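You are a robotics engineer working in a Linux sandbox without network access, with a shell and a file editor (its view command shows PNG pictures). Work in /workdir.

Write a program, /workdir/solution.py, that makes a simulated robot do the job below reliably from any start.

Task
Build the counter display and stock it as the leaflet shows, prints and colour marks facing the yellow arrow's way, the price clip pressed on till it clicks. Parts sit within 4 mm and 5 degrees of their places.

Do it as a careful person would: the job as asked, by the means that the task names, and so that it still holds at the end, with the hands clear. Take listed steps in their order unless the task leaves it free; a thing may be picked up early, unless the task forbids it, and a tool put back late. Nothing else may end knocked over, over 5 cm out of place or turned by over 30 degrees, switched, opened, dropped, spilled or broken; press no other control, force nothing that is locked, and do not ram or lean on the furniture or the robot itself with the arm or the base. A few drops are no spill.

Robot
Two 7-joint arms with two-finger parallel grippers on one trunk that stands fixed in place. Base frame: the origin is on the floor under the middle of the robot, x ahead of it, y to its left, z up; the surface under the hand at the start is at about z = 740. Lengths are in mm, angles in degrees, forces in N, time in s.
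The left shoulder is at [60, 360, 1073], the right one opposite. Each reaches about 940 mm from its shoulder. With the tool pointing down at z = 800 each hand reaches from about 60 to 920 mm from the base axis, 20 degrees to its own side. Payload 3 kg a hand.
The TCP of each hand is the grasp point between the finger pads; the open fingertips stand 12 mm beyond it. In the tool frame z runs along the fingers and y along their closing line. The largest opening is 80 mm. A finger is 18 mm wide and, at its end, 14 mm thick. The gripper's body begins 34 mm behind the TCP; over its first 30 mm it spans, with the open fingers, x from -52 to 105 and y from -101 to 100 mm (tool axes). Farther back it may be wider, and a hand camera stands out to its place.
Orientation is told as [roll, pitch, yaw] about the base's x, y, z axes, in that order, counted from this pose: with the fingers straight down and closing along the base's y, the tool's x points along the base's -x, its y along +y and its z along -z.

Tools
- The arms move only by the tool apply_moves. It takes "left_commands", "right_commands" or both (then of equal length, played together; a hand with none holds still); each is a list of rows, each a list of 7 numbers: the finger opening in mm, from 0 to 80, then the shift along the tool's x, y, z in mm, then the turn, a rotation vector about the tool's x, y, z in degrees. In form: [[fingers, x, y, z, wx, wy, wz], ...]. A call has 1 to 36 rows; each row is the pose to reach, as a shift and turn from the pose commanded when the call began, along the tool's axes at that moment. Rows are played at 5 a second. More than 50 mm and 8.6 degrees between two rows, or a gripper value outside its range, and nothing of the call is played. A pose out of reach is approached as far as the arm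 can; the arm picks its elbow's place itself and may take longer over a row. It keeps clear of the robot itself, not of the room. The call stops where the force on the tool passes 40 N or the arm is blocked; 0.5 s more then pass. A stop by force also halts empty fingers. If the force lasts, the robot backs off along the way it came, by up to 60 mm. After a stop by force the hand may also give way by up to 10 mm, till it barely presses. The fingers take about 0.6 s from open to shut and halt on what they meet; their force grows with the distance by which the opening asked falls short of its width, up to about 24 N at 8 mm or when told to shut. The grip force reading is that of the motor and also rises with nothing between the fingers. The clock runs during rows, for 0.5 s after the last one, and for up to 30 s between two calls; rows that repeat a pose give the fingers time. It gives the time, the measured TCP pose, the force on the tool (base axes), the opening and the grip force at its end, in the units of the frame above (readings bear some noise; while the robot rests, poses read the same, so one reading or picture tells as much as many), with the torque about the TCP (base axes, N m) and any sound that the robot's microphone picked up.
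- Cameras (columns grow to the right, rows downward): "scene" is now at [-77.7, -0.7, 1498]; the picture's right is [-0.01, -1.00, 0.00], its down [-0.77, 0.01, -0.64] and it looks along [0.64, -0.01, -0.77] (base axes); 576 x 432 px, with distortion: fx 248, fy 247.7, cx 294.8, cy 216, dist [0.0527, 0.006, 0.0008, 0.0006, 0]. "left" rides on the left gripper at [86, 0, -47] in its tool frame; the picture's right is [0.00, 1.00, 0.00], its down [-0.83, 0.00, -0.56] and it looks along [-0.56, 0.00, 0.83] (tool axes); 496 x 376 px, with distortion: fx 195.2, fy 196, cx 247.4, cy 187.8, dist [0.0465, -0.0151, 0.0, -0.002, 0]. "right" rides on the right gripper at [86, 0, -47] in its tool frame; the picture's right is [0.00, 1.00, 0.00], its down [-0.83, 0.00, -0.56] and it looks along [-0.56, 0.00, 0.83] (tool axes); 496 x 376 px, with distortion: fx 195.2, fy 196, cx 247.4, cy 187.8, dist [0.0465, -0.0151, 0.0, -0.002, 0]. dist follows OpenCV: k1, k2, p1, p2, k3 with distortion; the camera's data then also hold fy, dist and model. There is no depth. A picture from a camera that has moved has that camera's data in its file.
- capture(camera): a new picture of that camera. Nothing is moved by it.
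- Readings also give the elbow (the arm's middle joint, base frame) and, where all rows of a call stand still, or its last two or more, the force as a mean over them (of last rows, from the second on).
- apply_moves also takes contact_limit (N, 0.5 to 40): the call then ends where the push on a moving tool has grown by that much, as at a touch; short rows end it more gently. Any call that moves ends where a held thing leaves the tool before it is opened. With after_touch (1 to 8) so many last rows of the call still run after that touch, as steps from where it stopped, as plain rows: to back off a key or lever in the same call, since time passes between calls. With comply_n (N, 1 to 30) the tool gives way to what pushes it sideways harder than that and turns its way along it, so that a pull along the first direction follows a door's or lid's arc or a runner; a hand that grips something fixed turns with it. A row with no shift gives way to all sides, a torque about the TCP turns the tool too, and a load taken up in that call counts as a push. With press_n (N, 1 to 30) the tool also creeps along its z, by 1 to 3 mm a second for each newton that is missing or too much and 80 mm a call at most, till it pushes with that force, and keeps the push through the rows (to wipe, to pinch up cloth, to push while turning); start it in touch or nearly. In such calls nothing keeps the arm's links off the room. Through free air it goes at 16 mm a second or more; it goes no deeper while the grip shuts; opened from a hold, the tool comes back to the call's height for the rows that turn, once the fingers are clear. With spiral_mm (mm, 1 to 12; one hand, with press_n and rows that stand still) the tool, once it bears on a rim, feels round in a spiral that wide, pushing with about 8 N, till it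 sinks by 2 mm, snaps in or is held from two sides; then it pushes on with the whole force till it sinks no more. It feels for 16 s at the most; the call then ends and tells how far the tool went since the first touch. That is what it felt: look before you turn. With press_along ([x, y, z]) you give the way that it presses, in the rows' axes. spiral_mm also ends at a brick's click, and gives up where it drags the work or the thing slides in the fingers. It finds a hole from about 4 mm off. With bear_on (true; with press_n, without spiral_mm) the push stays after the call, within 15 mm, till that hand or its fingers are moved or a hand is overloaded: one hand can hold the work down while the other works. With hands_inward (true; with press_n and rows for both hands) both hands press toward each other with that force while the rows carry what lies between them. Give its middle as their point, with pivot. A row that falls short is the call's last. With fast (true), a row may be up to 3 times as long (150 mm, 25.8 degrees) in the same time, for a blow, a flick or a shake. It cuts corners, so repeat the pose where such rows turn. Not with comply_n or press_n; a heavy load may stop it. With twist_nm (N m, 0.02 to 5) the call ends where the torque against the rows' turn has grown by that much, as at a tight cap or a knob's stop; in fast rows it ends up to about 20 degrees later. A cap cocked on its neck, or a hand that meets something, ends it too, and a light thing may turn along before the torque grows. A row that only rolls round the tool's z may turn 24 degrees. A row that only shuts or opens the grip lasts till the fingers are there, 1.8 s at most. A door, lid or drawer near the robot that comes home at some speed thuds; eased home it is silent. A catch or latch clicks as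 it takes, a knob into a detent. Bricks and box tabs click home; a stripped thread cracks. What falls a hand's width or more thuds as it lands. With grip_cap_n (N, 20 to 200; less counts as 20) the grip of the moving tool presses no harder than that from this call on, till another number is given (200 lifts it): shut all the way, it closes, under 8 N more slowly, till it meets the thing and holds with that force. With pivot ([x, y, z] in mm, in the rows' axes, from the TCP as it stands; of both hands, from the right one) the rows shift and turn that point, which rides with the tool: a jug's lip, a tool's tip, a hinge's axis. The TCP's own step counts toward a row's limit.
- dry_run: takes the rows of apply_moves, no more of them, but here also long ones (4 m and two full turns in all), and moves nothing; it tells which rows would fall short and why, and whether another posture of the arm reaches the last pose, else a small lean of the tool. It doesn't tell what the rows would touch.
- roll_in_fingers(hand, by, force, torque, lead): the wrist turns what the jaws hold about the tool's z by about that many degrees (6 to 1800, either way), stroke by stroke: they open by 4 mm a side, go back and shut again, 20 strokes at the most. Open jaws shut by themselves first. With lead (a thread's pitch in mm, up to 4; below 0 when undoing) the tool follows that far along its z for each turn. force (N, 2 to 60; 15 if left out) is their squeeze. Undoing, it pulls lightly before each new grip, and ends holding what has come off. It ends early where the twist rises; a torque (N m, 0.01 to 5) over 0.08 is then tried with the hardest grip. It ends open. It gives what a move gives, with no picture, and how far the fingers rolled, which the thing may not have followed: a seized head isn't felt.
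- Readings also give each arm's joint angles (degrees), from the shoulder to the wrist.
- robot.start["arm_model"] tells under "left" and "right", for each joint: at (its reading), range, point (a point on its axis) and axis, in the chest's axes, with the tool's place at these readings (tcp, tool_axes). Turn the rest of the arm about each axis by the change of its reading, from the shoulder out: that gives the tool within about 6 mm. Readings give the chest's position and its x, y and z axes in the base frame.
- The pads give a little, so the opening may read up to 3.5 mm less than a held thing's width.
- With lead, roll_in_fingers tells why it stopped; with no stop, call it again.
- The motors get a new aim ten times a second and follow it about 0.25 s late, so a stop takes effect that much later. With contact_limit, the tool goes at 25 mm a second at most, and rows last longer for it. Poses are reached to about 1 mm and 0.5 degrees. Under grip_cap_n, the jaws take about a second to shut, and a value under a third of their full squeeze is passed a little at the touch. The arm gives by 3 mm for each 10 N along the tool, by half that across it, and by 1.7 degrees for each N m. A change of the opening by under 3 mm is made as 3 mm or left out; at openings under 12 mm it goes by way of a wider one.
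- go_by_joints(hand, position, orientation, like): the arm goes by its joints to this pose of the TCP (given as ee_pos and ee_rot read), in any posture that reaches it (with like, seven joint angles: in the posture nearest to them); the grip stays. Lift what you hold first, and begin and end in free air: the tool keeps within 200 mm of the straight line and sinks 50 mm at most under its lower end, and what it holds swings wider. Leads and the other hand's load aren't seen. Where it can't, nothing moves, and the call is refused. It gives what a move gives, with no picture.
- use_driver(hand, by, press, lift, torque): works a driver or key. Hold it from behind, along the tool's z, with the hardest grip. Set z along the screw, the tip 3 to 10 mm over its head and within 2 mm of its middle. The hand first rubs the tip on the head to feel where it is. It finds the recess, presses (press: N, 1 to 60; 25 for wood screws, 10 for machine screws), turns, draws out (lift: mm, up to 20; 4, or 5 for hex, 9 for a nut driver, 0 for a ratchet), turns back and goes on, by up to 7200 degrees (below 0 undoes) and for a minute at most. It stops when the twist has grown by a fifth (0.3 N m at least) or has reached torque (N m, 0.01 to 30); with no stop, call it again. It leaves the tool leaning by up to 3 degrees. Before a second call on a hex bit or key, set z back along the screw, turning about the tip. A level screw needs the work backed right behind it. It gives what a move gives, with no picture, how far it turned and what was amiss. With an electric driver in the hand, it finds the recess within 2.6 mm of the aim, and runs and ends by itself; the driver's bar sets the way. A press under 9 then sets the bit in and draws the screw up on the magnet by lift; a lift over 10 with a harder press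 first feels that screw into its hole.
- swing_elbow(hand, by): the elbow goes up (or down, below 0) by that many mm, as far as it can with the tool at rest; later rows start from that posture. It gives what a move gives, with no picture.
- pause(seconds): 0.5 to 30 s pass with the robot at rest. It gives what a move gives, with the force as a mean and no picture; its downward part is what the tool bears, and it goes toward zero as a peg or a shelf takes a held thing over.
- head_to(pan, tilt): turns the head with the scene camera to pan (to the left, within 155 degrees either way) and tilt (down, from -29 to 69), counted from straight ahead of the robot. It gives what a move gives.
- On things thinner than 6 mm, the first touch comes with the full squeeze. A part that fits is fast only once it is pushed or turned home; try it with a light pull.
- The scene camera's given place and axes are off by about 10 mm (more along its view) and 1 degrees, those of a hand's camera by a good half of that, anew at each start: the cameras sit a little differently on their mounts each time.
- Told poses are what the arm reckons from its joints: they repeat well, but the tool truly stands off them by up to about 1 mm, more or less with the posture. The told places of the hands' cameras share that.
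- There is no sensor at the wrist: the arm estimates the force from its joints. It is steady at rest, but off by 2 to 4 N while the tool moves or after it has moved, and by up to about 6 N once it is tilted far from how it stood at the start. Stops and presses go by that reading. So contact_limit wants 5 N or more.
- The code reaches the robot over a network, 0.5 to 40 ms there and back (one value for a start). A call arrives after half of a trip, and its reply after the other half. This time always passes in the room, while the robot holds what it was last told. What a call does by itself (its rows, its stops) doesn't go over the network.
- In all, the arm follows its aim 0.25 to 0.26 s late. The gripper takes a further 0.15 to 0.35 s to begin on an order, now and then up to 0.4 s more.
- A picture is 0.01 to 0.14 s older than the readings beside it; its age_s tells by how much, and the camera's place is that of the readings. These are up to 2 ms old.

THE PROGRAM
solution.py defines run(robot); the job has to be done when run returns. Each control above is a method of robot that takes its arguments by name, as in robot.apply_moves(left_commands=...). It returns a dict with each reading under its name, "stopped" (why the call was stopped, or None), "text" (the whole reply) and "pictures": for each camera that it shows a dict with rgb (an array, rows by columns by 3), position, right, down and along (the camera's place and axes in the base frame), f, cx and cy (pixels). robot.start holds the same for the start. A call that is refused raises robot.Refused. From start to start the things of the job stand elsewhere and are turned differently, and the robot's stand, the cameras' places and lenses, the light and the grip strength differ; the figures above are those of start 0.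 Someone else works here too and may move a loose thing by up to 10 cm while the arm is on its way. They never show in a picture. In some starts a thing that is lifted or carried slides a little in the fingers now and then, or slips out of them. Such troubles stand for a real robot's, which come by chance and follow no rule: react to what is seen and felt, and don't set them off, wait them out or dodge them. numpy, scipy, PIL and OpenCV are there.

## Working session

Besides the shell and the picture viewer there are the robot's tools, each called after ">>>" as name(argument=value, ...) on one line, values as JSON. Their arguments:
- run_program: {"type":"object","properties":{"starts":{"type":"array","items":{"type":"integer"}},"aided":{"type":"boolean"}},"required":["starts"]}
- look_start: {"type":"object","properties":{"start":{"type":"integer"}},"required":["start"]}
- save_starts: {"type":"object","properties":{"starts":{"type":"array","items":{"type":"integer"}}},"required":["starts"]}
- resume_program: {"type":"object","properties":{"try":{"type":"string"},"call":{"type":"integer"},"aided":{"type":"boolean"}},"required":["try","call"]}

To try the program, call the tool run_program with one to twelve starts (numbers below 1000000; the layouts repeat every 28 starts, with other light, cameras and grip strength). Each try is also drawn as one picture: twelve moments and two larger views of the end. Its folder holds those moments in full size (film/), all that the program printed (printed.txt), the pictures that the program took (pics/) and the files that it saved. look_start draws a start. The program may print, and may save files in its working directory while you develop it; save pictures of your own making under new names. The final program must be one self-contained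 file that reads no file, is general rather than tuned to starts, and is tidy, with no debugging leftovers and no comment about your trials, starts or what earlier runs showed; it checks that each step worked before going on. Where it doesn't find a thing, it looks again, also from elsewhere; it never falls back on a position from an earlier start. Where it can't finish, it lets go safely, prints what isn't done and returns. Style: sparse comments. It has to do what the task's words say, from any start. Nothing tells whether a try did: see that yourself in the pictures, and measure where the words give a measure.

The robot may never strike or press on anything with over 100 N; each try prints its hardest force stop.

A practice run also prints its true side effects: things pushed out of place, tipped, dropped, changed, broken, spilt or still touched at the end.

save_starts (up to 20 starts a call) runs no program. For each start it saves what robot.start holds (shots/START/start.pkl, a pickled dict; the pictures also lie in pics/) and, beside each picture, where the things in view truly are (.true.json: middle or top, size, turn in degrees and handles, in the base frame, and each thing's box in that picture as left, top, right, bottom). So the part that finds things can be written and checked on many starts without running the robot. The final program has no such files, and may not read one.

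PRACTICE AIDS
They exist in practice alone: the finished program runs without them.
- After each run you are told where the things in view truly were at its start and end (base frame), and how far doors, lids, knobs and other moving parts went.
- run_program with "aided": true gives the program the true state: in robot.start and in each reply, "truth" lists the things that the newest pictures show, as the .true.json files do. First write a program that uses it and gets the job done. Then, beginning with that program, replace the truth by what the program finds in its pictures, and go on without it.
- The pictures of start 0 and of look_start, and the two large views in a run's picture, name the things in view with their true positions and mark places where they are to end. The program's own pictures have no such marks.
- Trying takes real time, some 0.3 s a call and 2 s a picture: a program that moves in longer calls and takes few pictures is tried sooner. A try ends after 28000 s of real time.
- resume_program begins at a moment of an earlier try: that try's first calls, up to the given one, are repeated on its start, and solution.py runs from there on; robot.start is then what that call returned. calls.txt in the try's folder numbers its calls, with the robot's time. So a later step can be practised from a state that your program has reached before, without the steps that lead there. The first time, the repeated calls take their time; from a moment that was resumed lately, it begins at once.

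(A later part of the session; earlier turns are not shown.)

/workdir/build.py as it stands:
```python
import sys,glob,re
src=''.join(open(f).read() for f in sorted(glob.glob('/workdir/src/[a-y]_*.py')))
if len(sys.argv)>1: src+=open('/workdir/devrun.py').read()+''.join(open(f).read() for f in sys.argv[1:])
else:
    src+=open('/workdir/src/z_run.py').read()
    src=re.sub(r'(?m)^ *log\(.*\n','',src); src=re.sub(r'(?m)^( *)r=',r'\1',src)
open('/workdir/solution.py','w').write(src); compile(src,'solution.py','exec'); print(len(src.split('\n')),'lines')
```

```bash
cd /workdir && wc -l src/*.py && cat cfg.py && cat src/h_plan.py
```

```text
   264 src/a_geom.py
   158 src/b_models.py
   281 src/c_vision.py
   183 src/d_search.py
   117 src/e_arm.py
   248 src/f_cell.py
   418 src/g_survey.py
   316 src/h_plan.py
   268 src/i_hands.py
   234 src/j_job.py
    15 src/z_run.py
  2502 total
RESUME=None; STOP=99; SEED=1; DROP=('clip','cream','serum','lip balm','topper')


# ---------------------------------------------------------------- choosing how to hold things

Grasp = collections.namedtuple('Grasp', 'pose width opening cost touch', defaults=(False,))
Plan = collections.namedtuple('Plan', 'cost arm grasp pick place')
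LEANS = (0, 15, -15, 30, -30, 45, -45)
PUSH_GAP = 7.0


def from_above(places, yaws, width, opening, leans=LEANS, cost=0.0):
    return [Grasp(tool(x, y, z, yaw, lean), width, opening, cost + extra + (lean / 32) ** 2)
            for x, y, z, extra in places for yaw in yaws for lean in leans]


@functools.cache
def grasps_of(name):
    """Ways to hold a part, in its own frame."""
    if name.endswith('wing'):
        return from_above([(0, 63.5, 187, 0), (0, 63.5, 195, 1)], (90, -90), 4, 15)
    if name in ('header', 'brace'):
        top = 100 if name == 'header' else 56
        places = [(x, 0, top - z, (x / 50) ** 2 + 2 / z) for z in (8, 2)
                  for x in (0, -20, 20, -40, 40, -60, 55, *((-75, 75) if name == 'brace' else ()))]
        return from_above(places, (0, 180), 4, 22, cost=0.7) + from_above(places[:5], (0, 180), 4, 34)
    if name == 'topper':
        return from_above([(0, -3.9, 19, 0), (0, -3.9, 24, 2)], (0, 180), 3, 22)
    if name == 'rack':
        return from_above([(x, y, 15, 0) for x in (-50, 50) for y in (17.5, 52.5)], (90, -90), 16, 32, LEANS[:3])
    if name == 'clip':
        return from_above([(x, 0, -2, abs(x) / 6) for x in (0, -12, 12, -24, 24)], (0, 180), 10.6, 26)
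    if name.endswith('tier'):
        across = from_above([(x, 0, 23.5, (x / 35) ** 2) for x in (0, -20, 20, -40, 40)], (0, 180), 46, 52, LEANS[:5])
        web = {'cream tier': 28.4, 'serum tier': 42.2, 'lip balm tier': 42.4}[name]
        return across + from_above([(x, 0, 24, 0) for x in (-33, 33)], (90, -90), web, web + 9, (0, 8, -8), 20)
    width, depth, height = SIZES[name.split(' ', 1)[1]]
    sides = [(90, width), (-90, width), (0, depth), (180, depth)] if 'serum' not in name else [(0, 17.8)]
    most = 7.5 if 'serum' in name else 11
    ways = [(lean, deep, 0) for lean in (0, 9, -9, 18, -18, 30, -30) for deep in (most, 4.5)]
    ways += [(lean, most, back) for lean in (40, -40, 50, -50) for back in (0, 5, 9)]
    return [Grasp(tool(0, 0, height - deep, yaw, lean) @ frame(0, 0, -back), size, size + 14,
                  ((lean + 8) / 32) ** 2 + back / 6 + (most - deep) / 4) for yaw, size in sides for lean, deep, back in ways]


def lying_grasps(face_up):
    """Ways to hold the price clip by its width: by its whole face, or by the lip on its back."""
    side, width = (frame(0, 2.3, -11.5, roll=90), 23) if face_up else (frame(0, -1.2, -7.25, roll=-90), 14.5)
    return [Grasp(side @ tool(x, 0, tip_depth(lean), yaw, lean), width, width + 8, (lean / 25) ** 2 + (46 - abs(x)) / 15,
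                  not face_up) for x in (-46, 46, -36, 36) for yaw in (0, 180) for lean in LEANS[:5]]


def pressing_grasps(face_up):
    """Ways to set both fingertips on the lying price clip."""
    top = frame(0, -5.3, -7.25, roll=90) if face_up else frame(0, 5.3, -7.25, roll=-90)
    return [Grasp(top @ tool(x, 0, 0, yaw + turn, lean) @ frame(9 * np.sign(lean), 0, -12), 24, 24,
                  (lean / 25) ** 2 + abs(x) / 30 + abs(turn) / 20)
            for x, yaw, turn, lean in itertools.product((0, -15, 15, -30, 30), (90, -90), (0, 3, -3, 6, -6, 10, -10),
                                                        (0, 5, -5, 12, -12, 22, -22))]


def pushing_grasps(way):
    """Ways to set the shut fingers before one end of the header."""
    return from_above([(-way * (137 + PUSH_GAP), 0, 98, 4)], (90, -90), 0, 0)


def handles_of(name):
    """Blocks of a part that the fingers can span, each with the axis along which they close."""
    if name.endswith('wing'):
        return [((-2, 2, 54.1, 72.9, 140, 168), 1), ((-2, 2, -29.5, -9.5, 0, 98), 0), ((-2, 2, -93, 94, 0, 36), 0),
                ((-2, 2, -8, 4, 0, 72), 2), ((-2, 2, 19.5, 39.5, 110, 129), 1), ((-2, 2, -29.5, -9.5, 74, 93), 1),
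                ((-2, 2, -58, -45, 0, 36), 2), ((-2, 2, 54.1, 72.9, 40, 200), 0)]
    if name in ('header', 'brace'):
        edges = ((-95, 95, -2, 2, 0, 56), 2) if name == 'brace' else ((87, 123, -2, 2, 93, 105), 0)
        return [((-123, 123, -2, 2, 0, 100 if name == 'header' else 56), 1), edges]
    if name == 'topper':
        return [((-27.8, 27.8, -5.4, -2.4, -4, 4), 0), ((-4, 4, -5.4, -2.4, -27.8, 27.8), 2),
                ((-10, 10, 0, 5.5, -25, -2), 0), ((-22, 22, -5.4, -2.4, 2, 22), 1)]
    if name == 'clip':
        return [((-55, 55, -5.3, -2.2, -23, 0), 2), ((-55, 55, 2.2, 5.3, -14.5, 0), 2), ((-55, 55, -5.3, 5.3, -14.5, 0), 1)]
    if name.endswith('tier'):
        return [((-105, 105, -23, 23, 0, 26), axis) for axis in (1, 2)]
    width, depth, height = np.multiply(SIZES[name.split(' ', 1)[1]], [0.5, 0.5, 1])
    if name.endswith('serum'):
        return [((-4, 4, -13.8, 13.8, 0, 52), 1)]
    return [((-width, width, -depth, depth, 0, height), axis) for axis in range(2 + (height < 75))]


def way_up(pose):
    """The steepest way out of a grasp that keeps the fingers beside what they span."""
    way = UP - pose[2, 1] * pose[:3, 1]
    return way / np.linalg.norm(way)


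def tip_depth(lean):
    return 12 * np.cos(np.radians(lean)) + 9 * abs(np.sin(np.radians(lean)))


def spins_of(thing, pose):
    """The turns about its own axis that make no difference to a thing, as far as they keep its y level."""
    if not thing.round:
        return [frame()]
    return [frame(yaw=heading(pose[2, :2]) + yaw) for yaw in range(0, 360, 30 if abs(pose[2, 2]) > 0.99 else 180)]


class Planner(Survey):
    """Chooses hands and grasps that are free and in reach at both ends of a move."""

    def access(self, arm, pose, opening, obstacles):
        """The cost of coming down to a hand pose; infinite if that can't be done."""
        spare = np.hypot(*(apply(pose, [0, 0, -150]) - self.other(arm).shoulder)[:2]) - 205
        if pose[2, 2] > -0.55 or abs(pose[2, 1]) > 0.65 or spare < 1:
            return np.inf
        gap = self.clearance(arm, [pose], obstacles, opening)
        if gap < 1.2:
            return np.inf
        over = shifted(pose, 55 * way_up(pose))
        joints, strain = arm.posture(pose)
        strain = max(strain, arm.posture(over)[1])
        if strain > 4 or self.clearance(arm, [pose, over], obstacles, opening, enough=1.2) < 1.2:
            return np.inf
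        crowding = max(0, 20 - gap_between(blocks_of([arm.forearm(joints, 130)]), obstacles)) / 10
        crossing = max(0, -pose[1, 3] * arm.side - 50) / 150
        return strain + 3 / gap + (40 / spare) ** 2 + crowding + crossing + 8 * abs(pose[2, 1])

    def options(self, thing, pose, pairs, without=()):
        """For each (arm, grasp) that can hold the thing in this pose: the cost, and the pose with its best spin."""
        obstacles = self.obstacles(thing, *without)
        out = {}
        for number, (arm, grasp) in pairs.items():
            cost, best = min(((self.access(arm, pose @ spin @ grasp.pose, grasp.opening, obstacles), pose @ spin)
                              for spin in spins_of(thing, pose)), key=lambda option: option[0])
            if cost < np.inf:
                out[number] = cost, best
        return out

    def pairs(self, thing, grasps=None):
        own = Thing('', thing.shape, frame())
        grasps = [g for g in (grasps_of(thing.name) if grasps is None else grasps)
                  if gap_between(blocks_of([Thing('', palm_shape(), g.pose)]), blocks_of([own])) > 2]
        return dict(enumerate(itertools.product(self.arms, grasps)))

    def plans(self, thing, goal, grasps=None, start=None):
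        """Ways to take a thing straight to a goal, the best first."""
        pairs = self.pairs(thing, grasps)
        picks = self.options(thing, thing.pose if start is None else start, pairs)
        places = self.options(thing, goal, {n: pairs[n] for n in picks})
        return sorted((Plan(picks[n][0] + places[n][0] + pairs[n][1].cost, *pairs[n], picks[n][1], places[n][1])
                       for n in places), key=lambda plan: plan.cost)

    def feasible(self, thing, plan, hover=30):
        """Whether there is a free way for the whole of a plan, and the arm can follow it. Without hover the thing slides."""
        arm, grasp = plan.arm, plan.grasp
        pick, place = plan.pick @ grasp.pose, plan.place @ grasp.pose
        there = next(self.routes(arm, arm.aim, shifted(pick, 50 * way_up(pick)), self.around(arm), grasp.opening), None)
        onward = self.routes(arm, raised(pick, 10), raised(place, hover), self.around(arm, thing), grasp.width,
                             (thing, inv(grasp.pose))) if hover else [[]]
        return there and any(self.in_reach(arm, [*there, pick, *way, place]) for way in itertools.islice(onward, 2))

    def choose(self, thing, plans, hover=30):
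        """The first plan that works out; a twisted arm is straightened for it."""
        first, second = ([plan for plan in plans if (plan.arm is plans[0].arm) == same] for same in (True, False))
        for plan in first[:4] + second[:4] + first[4:16:2] + second[4:16:2]:
            self.park(self.other(plan.arm))
            if self.twisted(plan.arm):
                self.park(plan.arm)
            if self.feasible(thing, plan, hover):
                log('  plan',thing.name,plan.arm.name,'%.1f'%plan.cost,pstr(plan.grasp.pose@DOWN),'of',len(plans))
                return plan
        return None

    def bare(self, place, radius=55):
        """Whether the first pictures showed nothing but table top around a place."""
        points = np.c_[np.vstack([circle(*place, radius, 12), circle(*place, radius / 2, 6)]), np.full(18, TABLE)]
        for view in self.overviews:
            pixels = view.project(points)
            fits = agreement(logarithm(view.sample(pixels[None])[0]), logarithm(PALETTE[MATERIAL['table']]))
            if view.inside(pixels).all() and np.percentile(fits, 15) > 0.45:
                return True
        return False

    def free_spots(self, thing):
        """Places on the table with room for a hand around them, the nearest first."""
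        obstacles = blocks_of([t for t in self.things if t is not thing])
        room = Shape([box(-1, 1, -1, 1, 0, 130, 'hand')])
        places = [np.array(p, float) for p in itertools.product(range(330, 900, 40), range(-640, 640, 40))]
        places.sort(key=lambda p: np.linalg.norm(p - thing.middle[:2]) + 0.7 * np.linalg.norm(p - self.base.middle[:2]))
        need = max(thing.shape.radius + 25, 70)
        for place in places:
            if gap_between(blocks_of([Thing('', room, frame(*place, TABLE))]), obstacles, 200) > need and self.bare(place):
                yield frame(*place, TABLE)

    def by_way_of(self, thing, goal, stops):
        """Plans that set a thing down upright at one of the stops, from where another grasp can take it to its goal."""
        pairs = self.pairs(thing)
        picks, places = self.options(thing, thing.pose, pairs), self.options(thing, goal, pairs)
        plans = []
        for count, stop in enumerate(stops):
            if not picks or (len(plans) > 6 and count > 16) or count > 120:
                break
            best = sorted(picks, key=lambda n: picks[n][0] + pairs[n][1].cost)[:10]
            firsts = self.options(thing, stop, {n: pairs[n] for n in best})
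            best = sorted(places, key=lambda n: places[n][0] + pairs[n][1].cost)[:14]
            seconds = self.options(thing, stop, {n: pairs[n] for n in best}) if firsts else {}
            onward = min((seconds[n][0] + places[n][0] + pairs[n][1].cost for n in seconds), default=None)
            if seconds:
                plans += [Plan(picks[n][0] + firsts[n][0] + pairs[n][1].cost + onward, *pairs[n], picks[n][1], firsts[n][1])
                          for n in firsts]
        return sorted(plans, key=lambda plan: plan.cost)

    def lay_outs(self, thing):
        """Plans that lay a fallen thing flat in an open place, by whatever grasp there is room for."""
        start = thing.pose @ spins_of(thing, thing.pose)[0]
        pairs = self.pairs(thing, self.any_grasps(thing, start))
        picks = self.options(thing, start, pairs)
        pairs = {n: pairs[n] for n in sorted(picks, key=lambda n: picks[n][0] + pairs[n][1].cost)[:12]}
        rest = max(lying(thing.shape, (0, 0), (180, 0), *ON_SIDES), key=lambda rest: rest[2, :3] @ start[2, :3])
        rest = shifted(rest, -apply(rest, thing.shape.middle) * [1, 1, 0])
        ahead = heading((start @ inv(rest))[:, 0])
        plans = []
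        for spot, turn in itertools.product(itertools.islice(self.free_spots(thing), 12 * bool(pairs)), (0, 45, -45)):
            place = spot @ frame(yaw=ahead + turn) @ rest
            plans += [Plan(picks[n][0] + cost + pairs[n][1].cost + abs(turn) / 90, *pairs[n], picks[n][1], place)
                      for n, (cost, _) in self.options(thing, raised(place, 3), pairs).items()]
        return sorted(plans, key=lambda plan: plan.cost)

    def meeting(self, giver, first, taker, second):
        """The best pose in the air, with its cost, for two hands to hold a thing at once by these grasps."""
        way = [second.pose @ frame(0, 0, -back) for back in (0, 20, 40)]
        givers = blocks_of([giver.hand(first.pose, first.opening), giver.hand(first.pose @ frame(0, 0, -25), first.opening)])
        gap = gap_between(givers, blocks_of([taker.hand(pose, second.opening) for pose in way]))
        if gap < 5:
            return np.inf, None
        down, across = first.pose[:3, 2] + second.pose[:3, 2], (second.pose[:3, 2] - first.pose[:3, 2]) * giver.side
        level = np.eye(4)
        level[:3, :3] = Rotation.align_vectors([-UP, [0, 1, 0]], [down, across])[0].as_matrix()
        options = [(np.inf, None)]
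        for x, yaw, pitch in itertools.product((480, 580), (0, 20, -20), (0, -20)):
            pose = frame(x, 0, 1010, yaw, pitch) @ level
            strain = giver.posture(pose @ first.pose)[1] + taker.posture(pose @ second.pose)[1]
            options.append((strain + 15 / gap + abs(yaw) / 100, pose))
        return min(options, key=lambda option: option[0])

    def any_grasps(self, thing, pose):
        """Ways to hold a thing from above however it lies, each as deep as there is room for the fingers."""
        obstacles, grasps = blocks_of([self.bench, *(t.at(pose) if t is thing else t for t in self.things)]), []
        for block, axis in handles_of(thing.name):
            low, high = np.reshape(block, (3, 2)).T
            size, closing = high - low, pose[:3, axis]
            if abs(closing[2]) > 0.6:
                continue
            spots = [[(a + b) / 2] if i == axis or b - a < 30 else np.linspace(a + 10, b - 10, int(b - a) // 32 + 2)
                     for i, (a, b) in enumerate(zip(low, high))]
            opening = min(80, size[axis] + 11)
            for spot, side, lean in itertools.product(itertools.product(*spots), (1, -1), (0, 20, -20, 40, -40)):
                turn = tool(0, 0, 0, heading(side * closing) - 90, 0, np.degrees(np.arcsin(side * closing[2])))
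                hand = shifted(turn @ frame(pitch=lean), apply(pose, spot))
                reach = 12 + abs(hand[:3, 2] @ pose[:3, :3]) @ np.minimum(size / 2, 10)
                for hold in np.arange(min(reach, 18), 2, -1.5):
                    backed = hand @ frame(0, 0, hold - reach)
                    if self.clearance(self.left, [backed], obstacles, opening) > 1.3:
                        off = np.linalg.norm(np.cross(thing.shape.middle - spot, pose[2, :3]))
                        cost = (lean / 32) ** 2 + 12 / hold + (off / 70) ** 2
                        grasps.append(Grasp(inv(pose) @ backed, size[axis], opening, cost, hold < 4.5))
                        break
        return grasps

    def relays(self, thing, goal, start=None):
        """Pairs of plans that take a lying thing up with one hand and to its goal with the other."""
        start = thing.pose if start is None else start
        start = start @ spins_of(thing, start)[0]
        grasps = lying_grasps(start[2, 1] < 0) if thing is self.clip and not thing.askew else self.any_grasps(thing, start)
        firsts, seconds = self.pairs(thing, grasps), self.pairs(thing)
        picks = self.options(thing, start, firsts)
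        places = self.options(thing, goal, seconds) if picks else {}
        pairs = sorted((picks[m][0] + firsts[m][1].cost + places[n][0] + seconds[n][1].cost, m, n)
                       for m in picks for n in places if firsts[m][0] is not seconds[n][0])
        found = []
        for cost, m, n in pairs[:12000]:
            if len(found) > 7 and cost + 2 > found[4][0].cost:
                break
            extra, pose = self.meeting(*firsts[m], *seconds[n])
            if extra < 6:
                cost += extra
                found.append((Plan(cost, *firsts[m], picks[m][1], pose), Plan(cost, *seconds[n], pose, places[n][1])))
                found.sort(key=lambda relay: relay[0].cost)
        return found

    def drags(self, thing, goal):
        """Plans that draw the lying clip over the top it lies on, to where it can be taken up."""
        face_up, obstacles = thing.pose[2, 1] < 0, self.obstacles(thing)
        pairs, takes = self.pairs(thing, pressing_grasps(face_up)), self.pairs(thing, lying_grasps(face_up))
        starts = self.options(thing, thing.pose, pairs)
        starts = {n: starts[n][0] + pairs[n][1].cost for n in starts}
        pairs = {n: pairs[n] for n in sorted(starts, key=starts.get)[:16]}

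        def gap(shift):
            return gap_between(blocks_of([thing.at(shifted(thing.pose, shift + 4 * UP))]), obstacles)

        plans = []
        for far, side, turn in itertools.product(range(30, 200, 10), (0, 180), (0, 6, -6, 14, -14, 30, -30, 60, -60, 90)):
            way = frame(yaw=heading(thing.pose[:, 0]) + side + turn)
            end = shifted(thing.pose, far * way[:3, 0])
            under = thing.middle + apply(way, [(0, 0, 0), (far + 20, 0, 0), (far, 15, 0), (far, -15, 0)])
            if (len(plans) > 20 or np.ptp(self.floor(under[:, :2]))
                    or min(gap(d * way[:3, 0]) for d in range(far, 0, -8)) < min(2, gap(0) - 0.5)):
                continue
            picks = self.options(thing, shifted(thing.pose, (0.9 * far - 5) * way[:3, 0]), takes)
            if not picks:
                continue
            cost = min(picks[n][0] + takes[n][1].cost for n in picks) + far / 100 + abs(turn) / 60
            found = [Plan(starts[n] + last + 2 * cost, *pairs[n], thing.pose, end)
                     for n, (last, _) in self.options(thing, end, pairs).items() if self.clearance(
                         pairs[n][0], [pose @ pairs[n][1].pose for pose in (thing.pose, end)], obstacles, 24) > 2]
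            if found and self.relays(thing, goal, end):
                plans += sorted(found, key=lambda plan: plan.cost)[:3]
        return sorted(plans, key=lambda plan: plan.cost)
```

```bash
cd /workdir && cat src/j_job.py src/z_run.py
```

```text
# ---------------------------------------------------------------- the job

MOST_GOES = 12


class Job(Handler):
    rack_eased = False

    def spanning(self, y, entry, rest):
        """The pose of a part that joins the wings: it meets them at one height and comes to rest at another."""
        left, right = sorted((apply(wing.pose, [0, y, entry]) for wing in self.wings),
                             key=lambda point: point @ self.base.pose[:3, 0])
        return frame(*(left + right)[:2] / 2, TABLE + FLOOR + rest, heading(right - left))

    def steps(self):
        """The parts in the leaflet's order, each with its seat."""
        base, wings, card = self.base, self.wings, (1, 0.7, 1, 1.5, 0.4, 0.3)
        yield self.clip, Seat(lambda: base.pose @ frame(0, -108.6, 39), 21, [base], (2, 0.4, 1, 1, 1, 0.3), 15.5)
        for wing, side in zip(wings, (-1, 1)):
            yield wing, Seat(lambda s=side: base.pose @ frame(s * SIDE, 11.9, FLOOR), 32, [base],
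                             (0.6, 0.8, 0.7, 0.3, 1.5, 0.3))
        yield self.brace, Seat(lambda: self.spanning(82.5, 89, 40), 49, [base, *wings], card)
        for kind, (y, z) in STEPS.items():
            yield self.part[f'{kind} tier'], Seat(lambda y=y, z=z: self.spanning(y, z + 26, z), 26, [base, *wings],
                                                  (1.5, 1, 0.7, 0.7, 0.3, 0.4))
        for kind, (colour, x) in itertools.product(('cream', 'serum', 'lip balm'), POCKETS.items()):
            tier = self.part[f'{kind} tier']
            yield self.part[f'{colour} {kind}'], Seat(lambda t=tier, x=x: t.pose @ frame(x, 0, 6), 20, [base, *self.tiers],
                                                      (0.8, 0.8, 1.5, 2, 2, 2))
        yield self.header, Seat(lambda: self.spanning(63.5, 200, 147), 53, [base, *wings, *self.tiers], card)
        yield self.part['topper'], Seat(lambda: self.header.pose @ frame(75, 0, 99), 26, [base, self.header],
                                        (1.5, 0.7, 1.5, 2, 2, 1.5), 21.5)

    def ways(self, thing, goal):
        """Ways to take a thing to its goal, each with one plan for every hand that holds it."""
        ways = [(plan,) for plan in self.plans(thing, goal) if plan.cost < 15]
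        return ways if ways or thing.pose[2, 2] > 0.99 else self.relays(thing, goal)

    def slide(self, thing, plans):
        """Moves the rack, or a card along its slot, by gripping or by pushing it."""
        obstacles = self.obstacles(thing)
        plans = [plan for plan in sorted(plans, key=lambda plan: plan.cost) if self.clearance(
            plan.arm, [plan.pick @ plan.grasp.pose, plan.place @ plan.grasp.pose], obstacles, plan.grasp.opening) > 2]
        plan = self.choose(thing, plans, 0)
        if not plan:
            return False
        arm, host = plan.arm, thing.host
        by = (plan.place - plan.pick)[:3, 3] @ self.rack.pose[:3, :3] * [1, 1, 0]
        self.make_room(arm, [plan.place @ plan.grasp.pose])
        self.grip(thing, arm, plan.grasp, plan.pick)
        by, start = self.rack.pose[:3, :3] @ by, arm.aim
        things = {t: t.pose for t in self.with_contents(thing)}
        slack = 0 if arm.held else PUSH_GAP * by / np.linalg.norm(by)
        lift = 2 if host and arm.held else 0
        end = shifted(start, by + slack)
        self.move(arm, raised(start, lift), raised(end, lift), end, step=5, rest=0, bearing=True, contact_limit=18)
        gone = (arm.pose - start)[:3, 3] * [1, 1, 0] - slack
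        self.move(arm, shifted(arm.aim, -0.5 * slack), bearing=True)
        self.let_go(arm, plan.grasp.opening)
        thing.host = host
        for t, pose in things.items():
            t.pose = shifted(pose, gone)
        return True

    def cost_of(self, thing, goal):
        return min((way[0].cost for way in self.ways(thing, goal)), default=np.inf)

    def slide_header(self, thing, goal):
        """The header stands in the hand's way in the rack; it can slide along its slot."""
        header, start = self.header, self.header.pose
        if header not in self.things or header.host is not self.rack or thing is header:
            return False
        now, before, plans = apply(inv(self.rack.pose), start[:3, 3])[0], self.cost_of(thing, goal), []
        for x in (-100, 100, -88, -80, 80, -74):
            header.pose = end = self.rack.pose @ frame(x)
            clear = header.corners[:, 0].min() > self.left.shoulder[0] + 100
            after = self.cost_of(thing, goal) if clear and abs(x - now) > 15 else np.inf
            header.pose = start
            if after < before - 1:
                plans += [plan._replace(cost=plan.cost + after)
                          for plan in self.plans(header, end, grasps_of('header') + pushing_grasps(np.sign(x - now)))]
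        return self.slide(header, plans)

    def ease_rack(self, thing, goal):
        """The display stands in the hand's way at the rack; the rack can give a little."""
        rack, start, plans = self.rack, thing.pose, []
        if thing.host is not rack or self.rack_eased:
            return False
        before = self.cost_of(thing, goal)
        for far, way in itertools.product((25, 38), (90, 60, 120, 30, 150)):
            by = far * (rack.pose @ frame(yaw=way))[:3, 0]
            thing.pose = shifted(start, by)
            after = self.cost_of(thing, goal)
            thing.pose = start
            if after < before - 1:
                plans += [plan._replace(cost=plan.cost + after + far / 10)
                          for plan in self.plans(rack, shifted(rack.pose, by))]
        self.rack_eased = self.slide(rack, plans)
        return self.rack_eased

    def draw_out(self, thing, goal):
        """Draws the lying clip with the fingertips to where there is room to grip it."""
        plan = thing is self.clip and not thing.askew and thing.pose[2, 2] < 0.7 and self.choose(thing, self.drags(thing, goal), 0)
        if not plan:
            return False
        arm = plan.arm
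        self.make_room(arm, [plan.place @ plan.grasp.pose])
        pose = self.approach(thing, arm, plan.grasp, plan.pick)
        if abs(self.lower(arm, raised(pose, -7), [(0, 12)], 5) - 7) < 3:
            pressed = raised(arm.pose, -1.3)
            self.move(arm, pressed, bearing=True)
            self.move(arm, shifted(pressed, (plan.place - plan.pick)[:3, 3]), step=4, bearing=True, contact_limit=25)
            thing.pose = shifted(thing.pose, (arm.pose - pressed)[:3, 3] * [1, 1, 0])
        self.move(arm, raised(arm.aim, 50), step=12)
        thing.sure = False
        return True

    def move_aside(self, thing, goal):
        """Sets a thing down where it can be gripped as its goal needs."""
        if not thing.name.endswith(('tier', *SIZES)):
            return False
        stops = (spot @ frame(yaw=yaw) for spot in self.free_spots(thing) for yaw in range(0, 360, 45))
        if thing in self.tiers:
            on_tray = (self.tray.pose @ frame(0, y, 0, yaw) for y in (66, 90, 120) for yaw in (0, 180))
            others = self.obstacles(thing)
            stops = itertools.chain((stop for stop in on_tray
                                     if gap_between(blocks_of([thing.at(raised(stop, 4))]), others) > 3), stops)
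        return self.carry(thing, self.by_way_of(thing, goal, stops))

    def carry(self, thing, plans):
        plan = self.choose(thing, plans)
        if not plan:
            return False
        self.grip(thing, plan.arm, plan.grasp, plan.pick)
        self.lift(plan.arm)
        self.set_down(plan.arm, plan.grasp.opening, plan.place)
        return True

    def lay_out(self, thing, _):
        """Takes a fallen thing out into the open."""
        if thing.host or thing.pose[2, 2] > 0.99 or not self.carry(thing, self.lay_outs(thing)):
            return False
        thing.sure, thing.askew = False, not thing.resting(thing.pose)
        return True

    def clear_around(self, thing, _):
        """Sets aside the nearest of the loose things that stand around a thing."""
        gaps = {t: gap_between(blocks_of([t]), blocks_of([thing]), 200) for t in self.things
                if t is not thing and not t.host and t.name.endswith(('tier', *SIZES))}
        for other in sorted((t for t in gaps if gaps[t] < 100), key=gaps.get):
            spots = (spot for spot in self.free_spots(other)
                     if np.linalg.norm(spot[:3, 3] - thing.middle) > 90 + thing.shape.radius + other.shape.radius)
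            plans = [plan for spot in itertools.islice(spots, 8)
                     for plan in self.plans(other, spot @ frame(yaw=heading(other.pose[:, 0])))]
            if self.carry(other, sorted(plans, key=lambda plan: plan.cost)):
                return True
        return False

    def fetch(self, thing, seat):
        """Gets a thing into the hand that can put it in. Gives that hand's grasp and the thing's spin, or None."""
        if thing not in self.things:
            self.look_for(thing)
        elif not thing.host and not thing.sure:
            self.examine(thing)
        goal = seat.goal()
        ways = self.ways(thing, goal)
        first = self.choose(thing, [way[0] for way in ways], seat.depth + HOVER)
        if not first:
            remedies = self.move_aside, self.draw_out, self.slide_header, self.ease_rack, self.lay_out, self.clear_around
            if not any(remedy(thing, goal) for remedy in remedies):
                raise Trouble(f'there is no way to take the {thing.name}')
            return None
        last = next(way[-1] for way in ways if way[0] is first)
        self.grip(thing, first.arm, first.grasp, first.pick)
        self.lift(first.arm)
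        if last is not first:
            self.hand_over(first.arm, first.grasp.opening, last.arm, last.grasp, first.place)
        return last.arm, last.grasp, inv(goal) @ last.place

    def in_place(self, thing, seat, views):
        """Whether these views show a thing in its seat."""
        things = [thing, *(host for host in seat.hosts if host in self.things)]
        support, count = fit(views, things, self.freedoms(things), self.things, (6, 3))[thing]
        log('  placed',thing.name,'%.2f/%d'%(support,count))
        return (support > 0.2 or count < 15) and self.sits(thing, seat, 1.2)

    def install(self, thing, seat):
        hold = None
        for _ in range(MOST_GOES):
            try:
                hold = hold or self.fetch(thing, seat)
                if hold:
                    arm, grasp, spin = hold
                    self.insert(arm, grasp, seat, spin)
                    hold = None
                    if (self.in_place(thing, seat, [self.picture(arm)]) or thing is self.clip
                            or self.in_place(thing, seat, self.review(thing))):
                        return
                    raise Moved(thing, 'is not in its place')
            except Moved as moved:
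                log('  MOVED',moved)
                print(f'{moved}; looking for it again')
                hold = hold if hold and hold[0].held else None
                self.look_for(moved.thing)
        raise Trouble(f'the {thing.name} does not get to its place')

    def inspect(self):
        """Looks at the display from the front. Gives the parts that are not in their places."""
        points = grid_of(self.base.pose, (-120, 0, 120), (-110, 70), (40, 250))
        views = []
        for arm in self.arms:
            self.park(self.other(arm))
            views.append(self.look(arm, points, 290, azimuth=heading(self.base.pose[:, 1]) - 35 * arm.side, dip=42))
        parts = self.with_contents(self.base)
        supports = fit(views, parts, self.freedoms(parts), self.things, (5, 3))
        log('  inspect',' '.join('%s %.2f/%d'%(t.name[:8],*r) for t,r in supports.items()))
        return [thing for thing, seat in self.steps()
                if (supports[thing][0] < 0.15 and supports[thing][1] > 30) or not self.sits(thing, seat, 1.2)]

    def stand_down(self):
        """Puts down whatever is held and takes both hands away."""
        for arm in self.arms:
            if arm.held:
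                try:
                    self.set_down(arm, min(80, arm.width + 14), self.home)
                except (Trouble, Moved) as trouble:
                    print(trouble)
            if arm.held:
                self.lower(arm, at_height(arm.aim, TABLE + 10), [], 6)
                self.let_go(arm, min(80, arm.width + 14))
        for arm in self.arms:
            self.park(arm)


def run(robot):
    job = Job(robot)
    left = [thing for thing, _ in job.steps()]
    try:
        job.survey()
        for thing, seat in job.steps():
            job.install(thing, seat)
            left.remove(thing)
        left = job.inspect()
    except (Trouble, Moved, robot.Refused) as trouble:
        print(f'Stopped: {trouble}.')
    job.stand_down()
    print(f'Not in place: {", ".join(thing.name for thing in left)}.' if left else 'The display is built and stocked.')
```

```bash
cd /workdir && cat src/i_hands.py && python build.py && wc -l solution.py && cp solution.py final_try1.py && python -m pyflakes solution.py; awk 'length>125' solution.py | wc -l
```

```text
# ---------------------------------------------------------------- picking up and putting in

Seat = collections.namedtuple('Seat', 'goal depth hosts play hook', defaults=(0,))
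HOVER = 20.0
FIRMLY = (0.5, 0.3, 0.5, 0.4, 0.5, 0.4)
RETRIES = ((0, 0), (0, 0), (0, 1.1), (0, -1.1), (1.1, 0), (-1.1, 0), (0, 2.1), (0, -2.1), (1.3, 1.3), (-1.3, -1.3),
           (1.3, -1.3), (-1.3, 1.3), (0, 3.1), (0, -3.1))


class Handler(Planner):
    """Picks things up and sets them down, looking before and after."""

    home = None

    def nearby(self, thing, views):
        """What shares a holder with a thing and stands close to it, as far as these views show it."""
        return [t for t in self.things if t is not thing and thing.host and thing.host in (t, t.host)
                and np.linalg.norm(t.middle - thing.middle) < t.shape.radius + thing.shape.radius + 30
                and any(view.inside(view.project(t.corners)).mean() > 0.3 for view in views)]

    def recheck(self, thing, views):
        """Brings a thing's pose up to date; it has to be about where it was."""
        before = thing.pose
        evidence = [Evidence(view, [t for t in self.things if t is not thing]) for view in views]
        things = [thing, *self.nearby(thing, views)]
        support, _ = fit(views, things, self.freedoms(things), self.things, (6, 3))[thing]
        log('  recheck',thing.name,'%.2f'%support,untwist(inv(before)@thing.pose))
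        reviewed, thing.reviewed = thing.reviewed, False
        if reviewed and support < 0.25:
            thing.pose = before
            return
        if not thing.host and not thing.askew:
            stay, found = self.rate(thing, thing.pose, evidence, False), self.search(thing, evidence, (thing.middle, 130))
            if found.merit > 1.3 * stay.merit + 50 and np.linalg.norm(thing.at(found.pose).middle - thing.middle) > 4:
                thing.pose, support = found.pose, 0
        if support < 0.25 or apart(before, thing.pose)[0] > 9:
            raise Moved(thing, 'is not where it was')

    def lower(self, arm, pose, slow, limit, up=UP):
        """Goes down to a pose, gently within some spans of height above it. Gives the height left."""
        heights, height = [], (arm.aim - pose)[:3, 3] @ up
        while height > 0:
            gentle = any(low < height < high + 3 for low, high in slow)
            height = max(0, height - (1.2 if gentle else 4.5))
            heights.append(height)
        self.move(arm, *(shifted(pose, h * up) for h in heights), rest=0, bearing=True, contact_limit=limit)
        return (arm.pose - pose)[:3, 3] @ up

    def approach(self, thing, arm, grasp, pick):
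        """Brings the open fingers just over a thing, by a last look at it. Gives the pose of the grasp."""
        spin = inv(thing.pose) @ pick
        pose = pick @ grasp.pose
        over = shifted(pose, 50 * way_up(pose))
        self.make_room(arm, [pose, over])
        self.fingers(arm, grasp.opening)
        self.travel(arm, over, rest=2)
        self.recheck(thing, [self.picture(arm)])
        thing.pose = thing.pose @ spin
        pose = thing.pose @ grasp.pose
        self.move(arm, shifted(pose, 27 * way_up(pose)), rest=0)
        return pose

    def grip(self, thing, arm, grasp, pick):
        pose = self.approach(thing, arm, grasp, pick)
        up = way_up(pose)
        if grasp.touch:
            left = self.lower(arm, shifted(pose, -3.5 * up), [(0, 14)], 5, up) - 3.5
            self.move(arm, shifted(pose, max(left + 1, -1) * up), bearing=True)
        else:
            left = self.lower(arm, pose, [(10, 24)], 8, up)
        if left > 2.5:
            self.move(arm, shifted(pose, 50 * up))
            raise Moved(thing, 'could not be reached by the fingers')
        if grasp.width and not self.close_on(thing, arm, grasp):
            self.move(arm, shifted(pose, 50 * up))
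            raise Moved(thing, 'was not between the fingers')
        self.home = thing.pose

    def close_on(self, thing, arm, grasp):
        """Shuts the fingers, and opens them again if they don't meet the width expected."""
        self.fingers(arm, 0)
        if abs(arm.opening - grasp.width + 0.5) > min(4.5, 1 + grasp.width / 4):
            self.fingers(arm, grasp.opening)
            return False
        # The jaws centre and square what they hold, and squash what is hollow.
        slip = untwist(inv(arm.pose) @ thing.pose @ grasp.pose) * [1, 0, 1, 0, 1, 0]
        arm.held, arm.grip, arm.width = thing, twist(slip) @ inv(grasp.pose), arm.opening
        if thing.hollow and abs(grasp.pose[:3, 1] @ (thing.shape.high - thing.shape.low)) < grasp.width + 1:
            squash = np.clip(1 - (arm.opening + 0.6) / grasp.width, 0, 0.05)
            thing.shape = joined((thing.usual, np.diag([*(1 - squash * abs(grasp.pose[:3, 1])), 1])))
        thing.host, thing.askew = None, False
        arm.settle(arm.pose)
        return True

    def lift(self, arm):
        self.move(arm, raised(arm.aim, 14), step=4, rest=0, contact_limit=20)

    def let_go(self, arm, opening):
        if arm.held:
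            arm.release()
            self.fingers(arm, opening)
        self.move(arm, raised(arm.aim, 22), step=12, rest=0, contact_limit=12)
        self.move(arm, raised(arm.aim, 28), rest=2)

    def watch(self, arm, final):
        """Brings the other hand's camera to where it sees the foot of the held thing from the side, if it can."""
        thing = arm.held
        low, high = thing.shape.low, thing.shape.high
        points = grid_of(thing.pose, *np.c_[low, (low + high) / 2, high][:2], [low[2] - 10, low[2] + 15])
        keep_off = [arm.hand(final, 80), arm.hand(raised(final, 70), 80), thing.at(final @ arm.grip)]
        try:
            self.aim_at(self.other(arm), points, 180 + 0.25 * thing.shape.radius, azimuth=heading(arm.pose[:, 1]),
                        dip=36, either=True, extra=self.body(arm), keep_off=keep_off)
            return [self.other(arm)]
        except Trouble:
            log('  no watcher')
            return []

    def fit_held(self, arm, views):
        """Fits the held thing from several guesses of how it has slid; it has slid only if that fits plainly better."""
        thing = arm.held
        others = [t for t in self.things if t is not thing]
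        evidence = [Evidence(view, others) for view in views]
        area = sum(e.gain(thing)[1] for e in evidence) + 200

        def rate(pose, sigma, radii, tries):
            trial = thing.at(pose)
            support, _ = fit(views, [trial], [Free([trial], sigma, arm.pose)], others, radii, tries)[trial]
            gained, covered = sum(e.gain(trial) for e in evidence)
            shift, tilt = apart(thing.pose, trial.pose)
            doubt = 0.003 * np.hypot(shift, tilt) + min(tilt, 4.5) * 1.2 / thing.shape.radius + 0.05 * (tries > 0)
            merit = support * min(1, 0.6 + 0.5 * covered / area) + gained / area - doubt
            return Find(merit, gained / area, support, trial.pose)

        finds = [rate(thing.pose, FIRMLY, (3, 2.5), 0)]
        near = [(0, down, 0) for down in range(-4, 21, 4)] + [(3, 0, 0), (-3, 0, 0), (0, 2, 4), (0, 2, -4)]
        for slides in (near, itertools.product((0, 5, -5), (-10, 0, 5, 10, 16), (0, 8, -8, 18, -18))):
            finds += [rate(raised(arm.pose @ twist([aside, 0, 0, 0, turn, 0]) @ arm.grip, -down),
                           (2, 0.4, 2, 0.6, 2.5, 0.6), (10, 4, 2.5), 100) for aside, down, turn in slides]
            best = max(finds, key=lambda find: find.merit)
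            if best.support > 0.4:
                break
        log('  held still %.2f %.2f %.2f slid %.2f %.2f %.2f'%(*finds[0][:3],*max(finds[1:],key=lambda f:f[0])[:3]),untwist(inv(arm.pose)@max(finds[1:],key=lambda f:f[0])[3]@inv(thing.pose)@arm.pose))
        if best.support > 0.2:
            thing.pose = best.pose

    def sight(self, arm, hosts, views):
        """Finds how a thing lies in the fingers and how its hosts stand. Gives how far it has slid."""
        thing, before = arm.held, arm.held.pose
        wobbles = [Free([view], [1, 1, 1, 0.15, 0.15, 0.15]) for view in views if view.camera != arm.name]
        if hosts:
            fit(views, hosts, [*self.freedoms(hosts), *wobbles], self.things, (9, 4))
        self.fit_held(arm, views)
        held = Free([thing], FIRMLY, arm.pose)
        supports = fit(views, [thing, *hosts], [held, *self.freedoms(hosts), *wobbles], self.things, (3, 2.5), 0)
        arm.grip = inv(arm.pose) @ thing.pose
        log('  sight',thing.name,untwist(inv(arm.pose)@thing.pose@inv(before)@arm.pose),' '.join('%s %.2f/%d'%(t.name[:7],*r) for t,r in supports.items()))
        if hosts and max(supports[host][0] for host in hosts) < 0.2:
            raise Moved(self.base, 'is not where it was')
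        return np.linalg.norm(thing.corners - thing.at(before).corners, axis=1).max()

    def press_home(self, arm):
        """Pushes harder and harder till there is a click."""
        for _ in range(9):
            if self.clicked() or arm.force[2] > 28:
                break
            self.move(arm, raised(arm.aim, -2), bearing=True)
        return self.clicked()

    def clicked(self):
        return any('snap' in sound or 'click' in sound for sound in self.sounds)

    def descend(self, arm, seat, hand):
        """Lowers a held thing into its seat. One with a hook first lays its long leg against what it hangs on."""
        if seat.hook:
            self.move(arm, hand(seat.depth + 9, -2.5), rest=0)
            if self.lower(arm, hand(seat.hook, -2.5), [(0, 9)], 8) > 2.5:
                return False
            self.move(arm, hand(seat.hook, 0.5), step=1, bearing=True)
        else:
            self.move(arm, hand(seat.depth + 9), rest=0)
        self.sounds.clear()
        left = self.lower(arm, hand(-2, 0.5 if seat.hook else 0), [(seat.depth - 3, seat.depth + 3), (0, 3)], 8) - 2
        log('  lowered',arm.held.name,'left %.1f'%left)
        return left < 5 and (arm.held is not self.clip or self.press_home(arm))

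    def sits(self, thing, seat, slack=1.0):
        """Whether a thing is in its seat, as far as it is known."""
        off = abs(untwist(inv(seat.goal()) @ thing.pose))
        if thing.round:
            off[3:] = np.degrees(np.arccos(min(1, thing.pose[2, 2]))), 0, 0
        log('  sits',thing.name,off)
        return np.linalg.norm(off[:3]) < 3.8 * slack and off[3:].max() < (7 if thing in self.wings else 4.5) * slack

    def insert(self, arm, grasp, seat, spin):
        thing = arm.held
        hosts = [t for t in seat.hosts if t in self.things]
        size = (thing.shape.high - thing.shape.low)[:2]
        lengthwise = frame(yaw=90 * size.argmax())
        along = across = end = 0

        def hand(lift, back=0):
            # A long part that was held up at one end is tried again with only that end moved.
            nudge = frame(along, across / (1 + abs(end)), 0, end * np.degrees(across / size.max()))
            return raised(seat.goal() @ lengthwise @ nudge @ inv(lengthwise) @ frame(0, back) @ spin, lift) @ inv(arm.grip)

        self.make_room(arm, [hand(0), hand(seat.depth + HOVER)])
        self.travel(arm, hand(seat.depth + HOVER), rest=2)
        watchers = self.watch(arm, hand(0)) + [arm]
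        for number, (along, across) in enumerate(RETRIES):
            for _ in range(3):
                slid = self.sight(arm, hosts, [self.picture(a) for a in watchers])
                rise = (thing.pose @ lengthwise)[2, 0] * size.max()
                if number and abs(rise) > 6:
                    end = np.sign(rise)
                if slid < 3:
                    break
                self.move(arm, hand(seat.depth + HOVER), step=20, rest=2)
            if self.descend(arm, seat, hand):
                self.move(arm, raised(arm.pose, 0.3), rest=1, bearing=True)
                if thing is not self.clip:
                    self.sight(arm, hosts, [self.picture(a) for a in watchers])
                if thing is self.clip or self.sits(thing, seat, 1.4):
                    goal, play = seat.goal() @ spin, np.multiply(seat.play, [2, 2, 0, 1, 1, 1])
                    off = np.clip(untwist(inv(goal) @ thing.pose), -play, play)
                    self.put(thing, goal @ twist(off), self.base, seat.play)
                    self.let_go(arm, grasp.opening)
                    return
            self.move(arm, raised(arm.aim, 4), step=2, rest=0, bearing=True)
            self.move(arm, at_height(arm.aim, hand(seat.depth + HOVER)[2, 3]), step=12, rest=2)
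        raise Trouble(f'the {thing.name} does not go in')

    def set_down(self, arm, opening, place):
        thing = arm.held
        self.make_room(arm, [place @ inv(arm.grip)])
        self.travel(arm, raised(place, 25) @ inv(arm.grip), rest=2)
        self.sight(arm, [], [self.picture(arm)])
        self.move(arm, raised(place, 12) @ inv(arm.grip), rest=0)
        left = self.lower(arm, raised(place, -4) @ inv(arm.grip), [(0, 7)], 6) - 4
        log('  set down',thing.name,'left %.1f'%left)
        self.put(thing, place)
        self.let_go(arm, opening)

    def hand_over(self, giver, opening, taker, grasp, meeting):
        """One hand holds a thing in the air, and the other takes it by another grasp."""
        thing = giver.held
        self.travel(giver, meeting @ inv(giver.grip), rest=2)
        self.fingers(taker, grasp.opening)
        for _ in range(3):
            self.travel(taker, thing.pose @ grasp.pose @ frame(0, 0, -40), rest=2)
            view = self.picture(taker)
            self.sight(giver, [], [view, self.picture(giver)])
            view.pose, seen = view.told @ taker.mount, thing.at(thing.pose)
            r=fit([view], [seen], [Free([seen], [1.2, 1.2, 1.2, 0.3, 0.3, 0.3])], radii=(5, 2.5))
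            log('  taker sees',untwist(inv(thing.pose)@seen.pose),r[seen])
            pose = seen.pose @ grasp.pose
            self.move(taker, pose @ frame(0, 0, -25), rest=0)
            if not self.move(taker, pose, step=4, contact_limit=6):
                thing.pose = seen.pose
                if self.close_on(thing, taker, grasp):
                    giver.release()
                    self.fingers(giver, opening)
                    self.move(giver, giver.aim @ frame(0, 0, -50), step=12, rest=0)
                    return
            self.move(taker, pose @ frame(0, 0, -40), step=12)
        raise Trouble(f'the {thing.name} does not pass from hand to hand')
2481 lines
2480 solution.py
8
python3.13: No module named pyflakes
```

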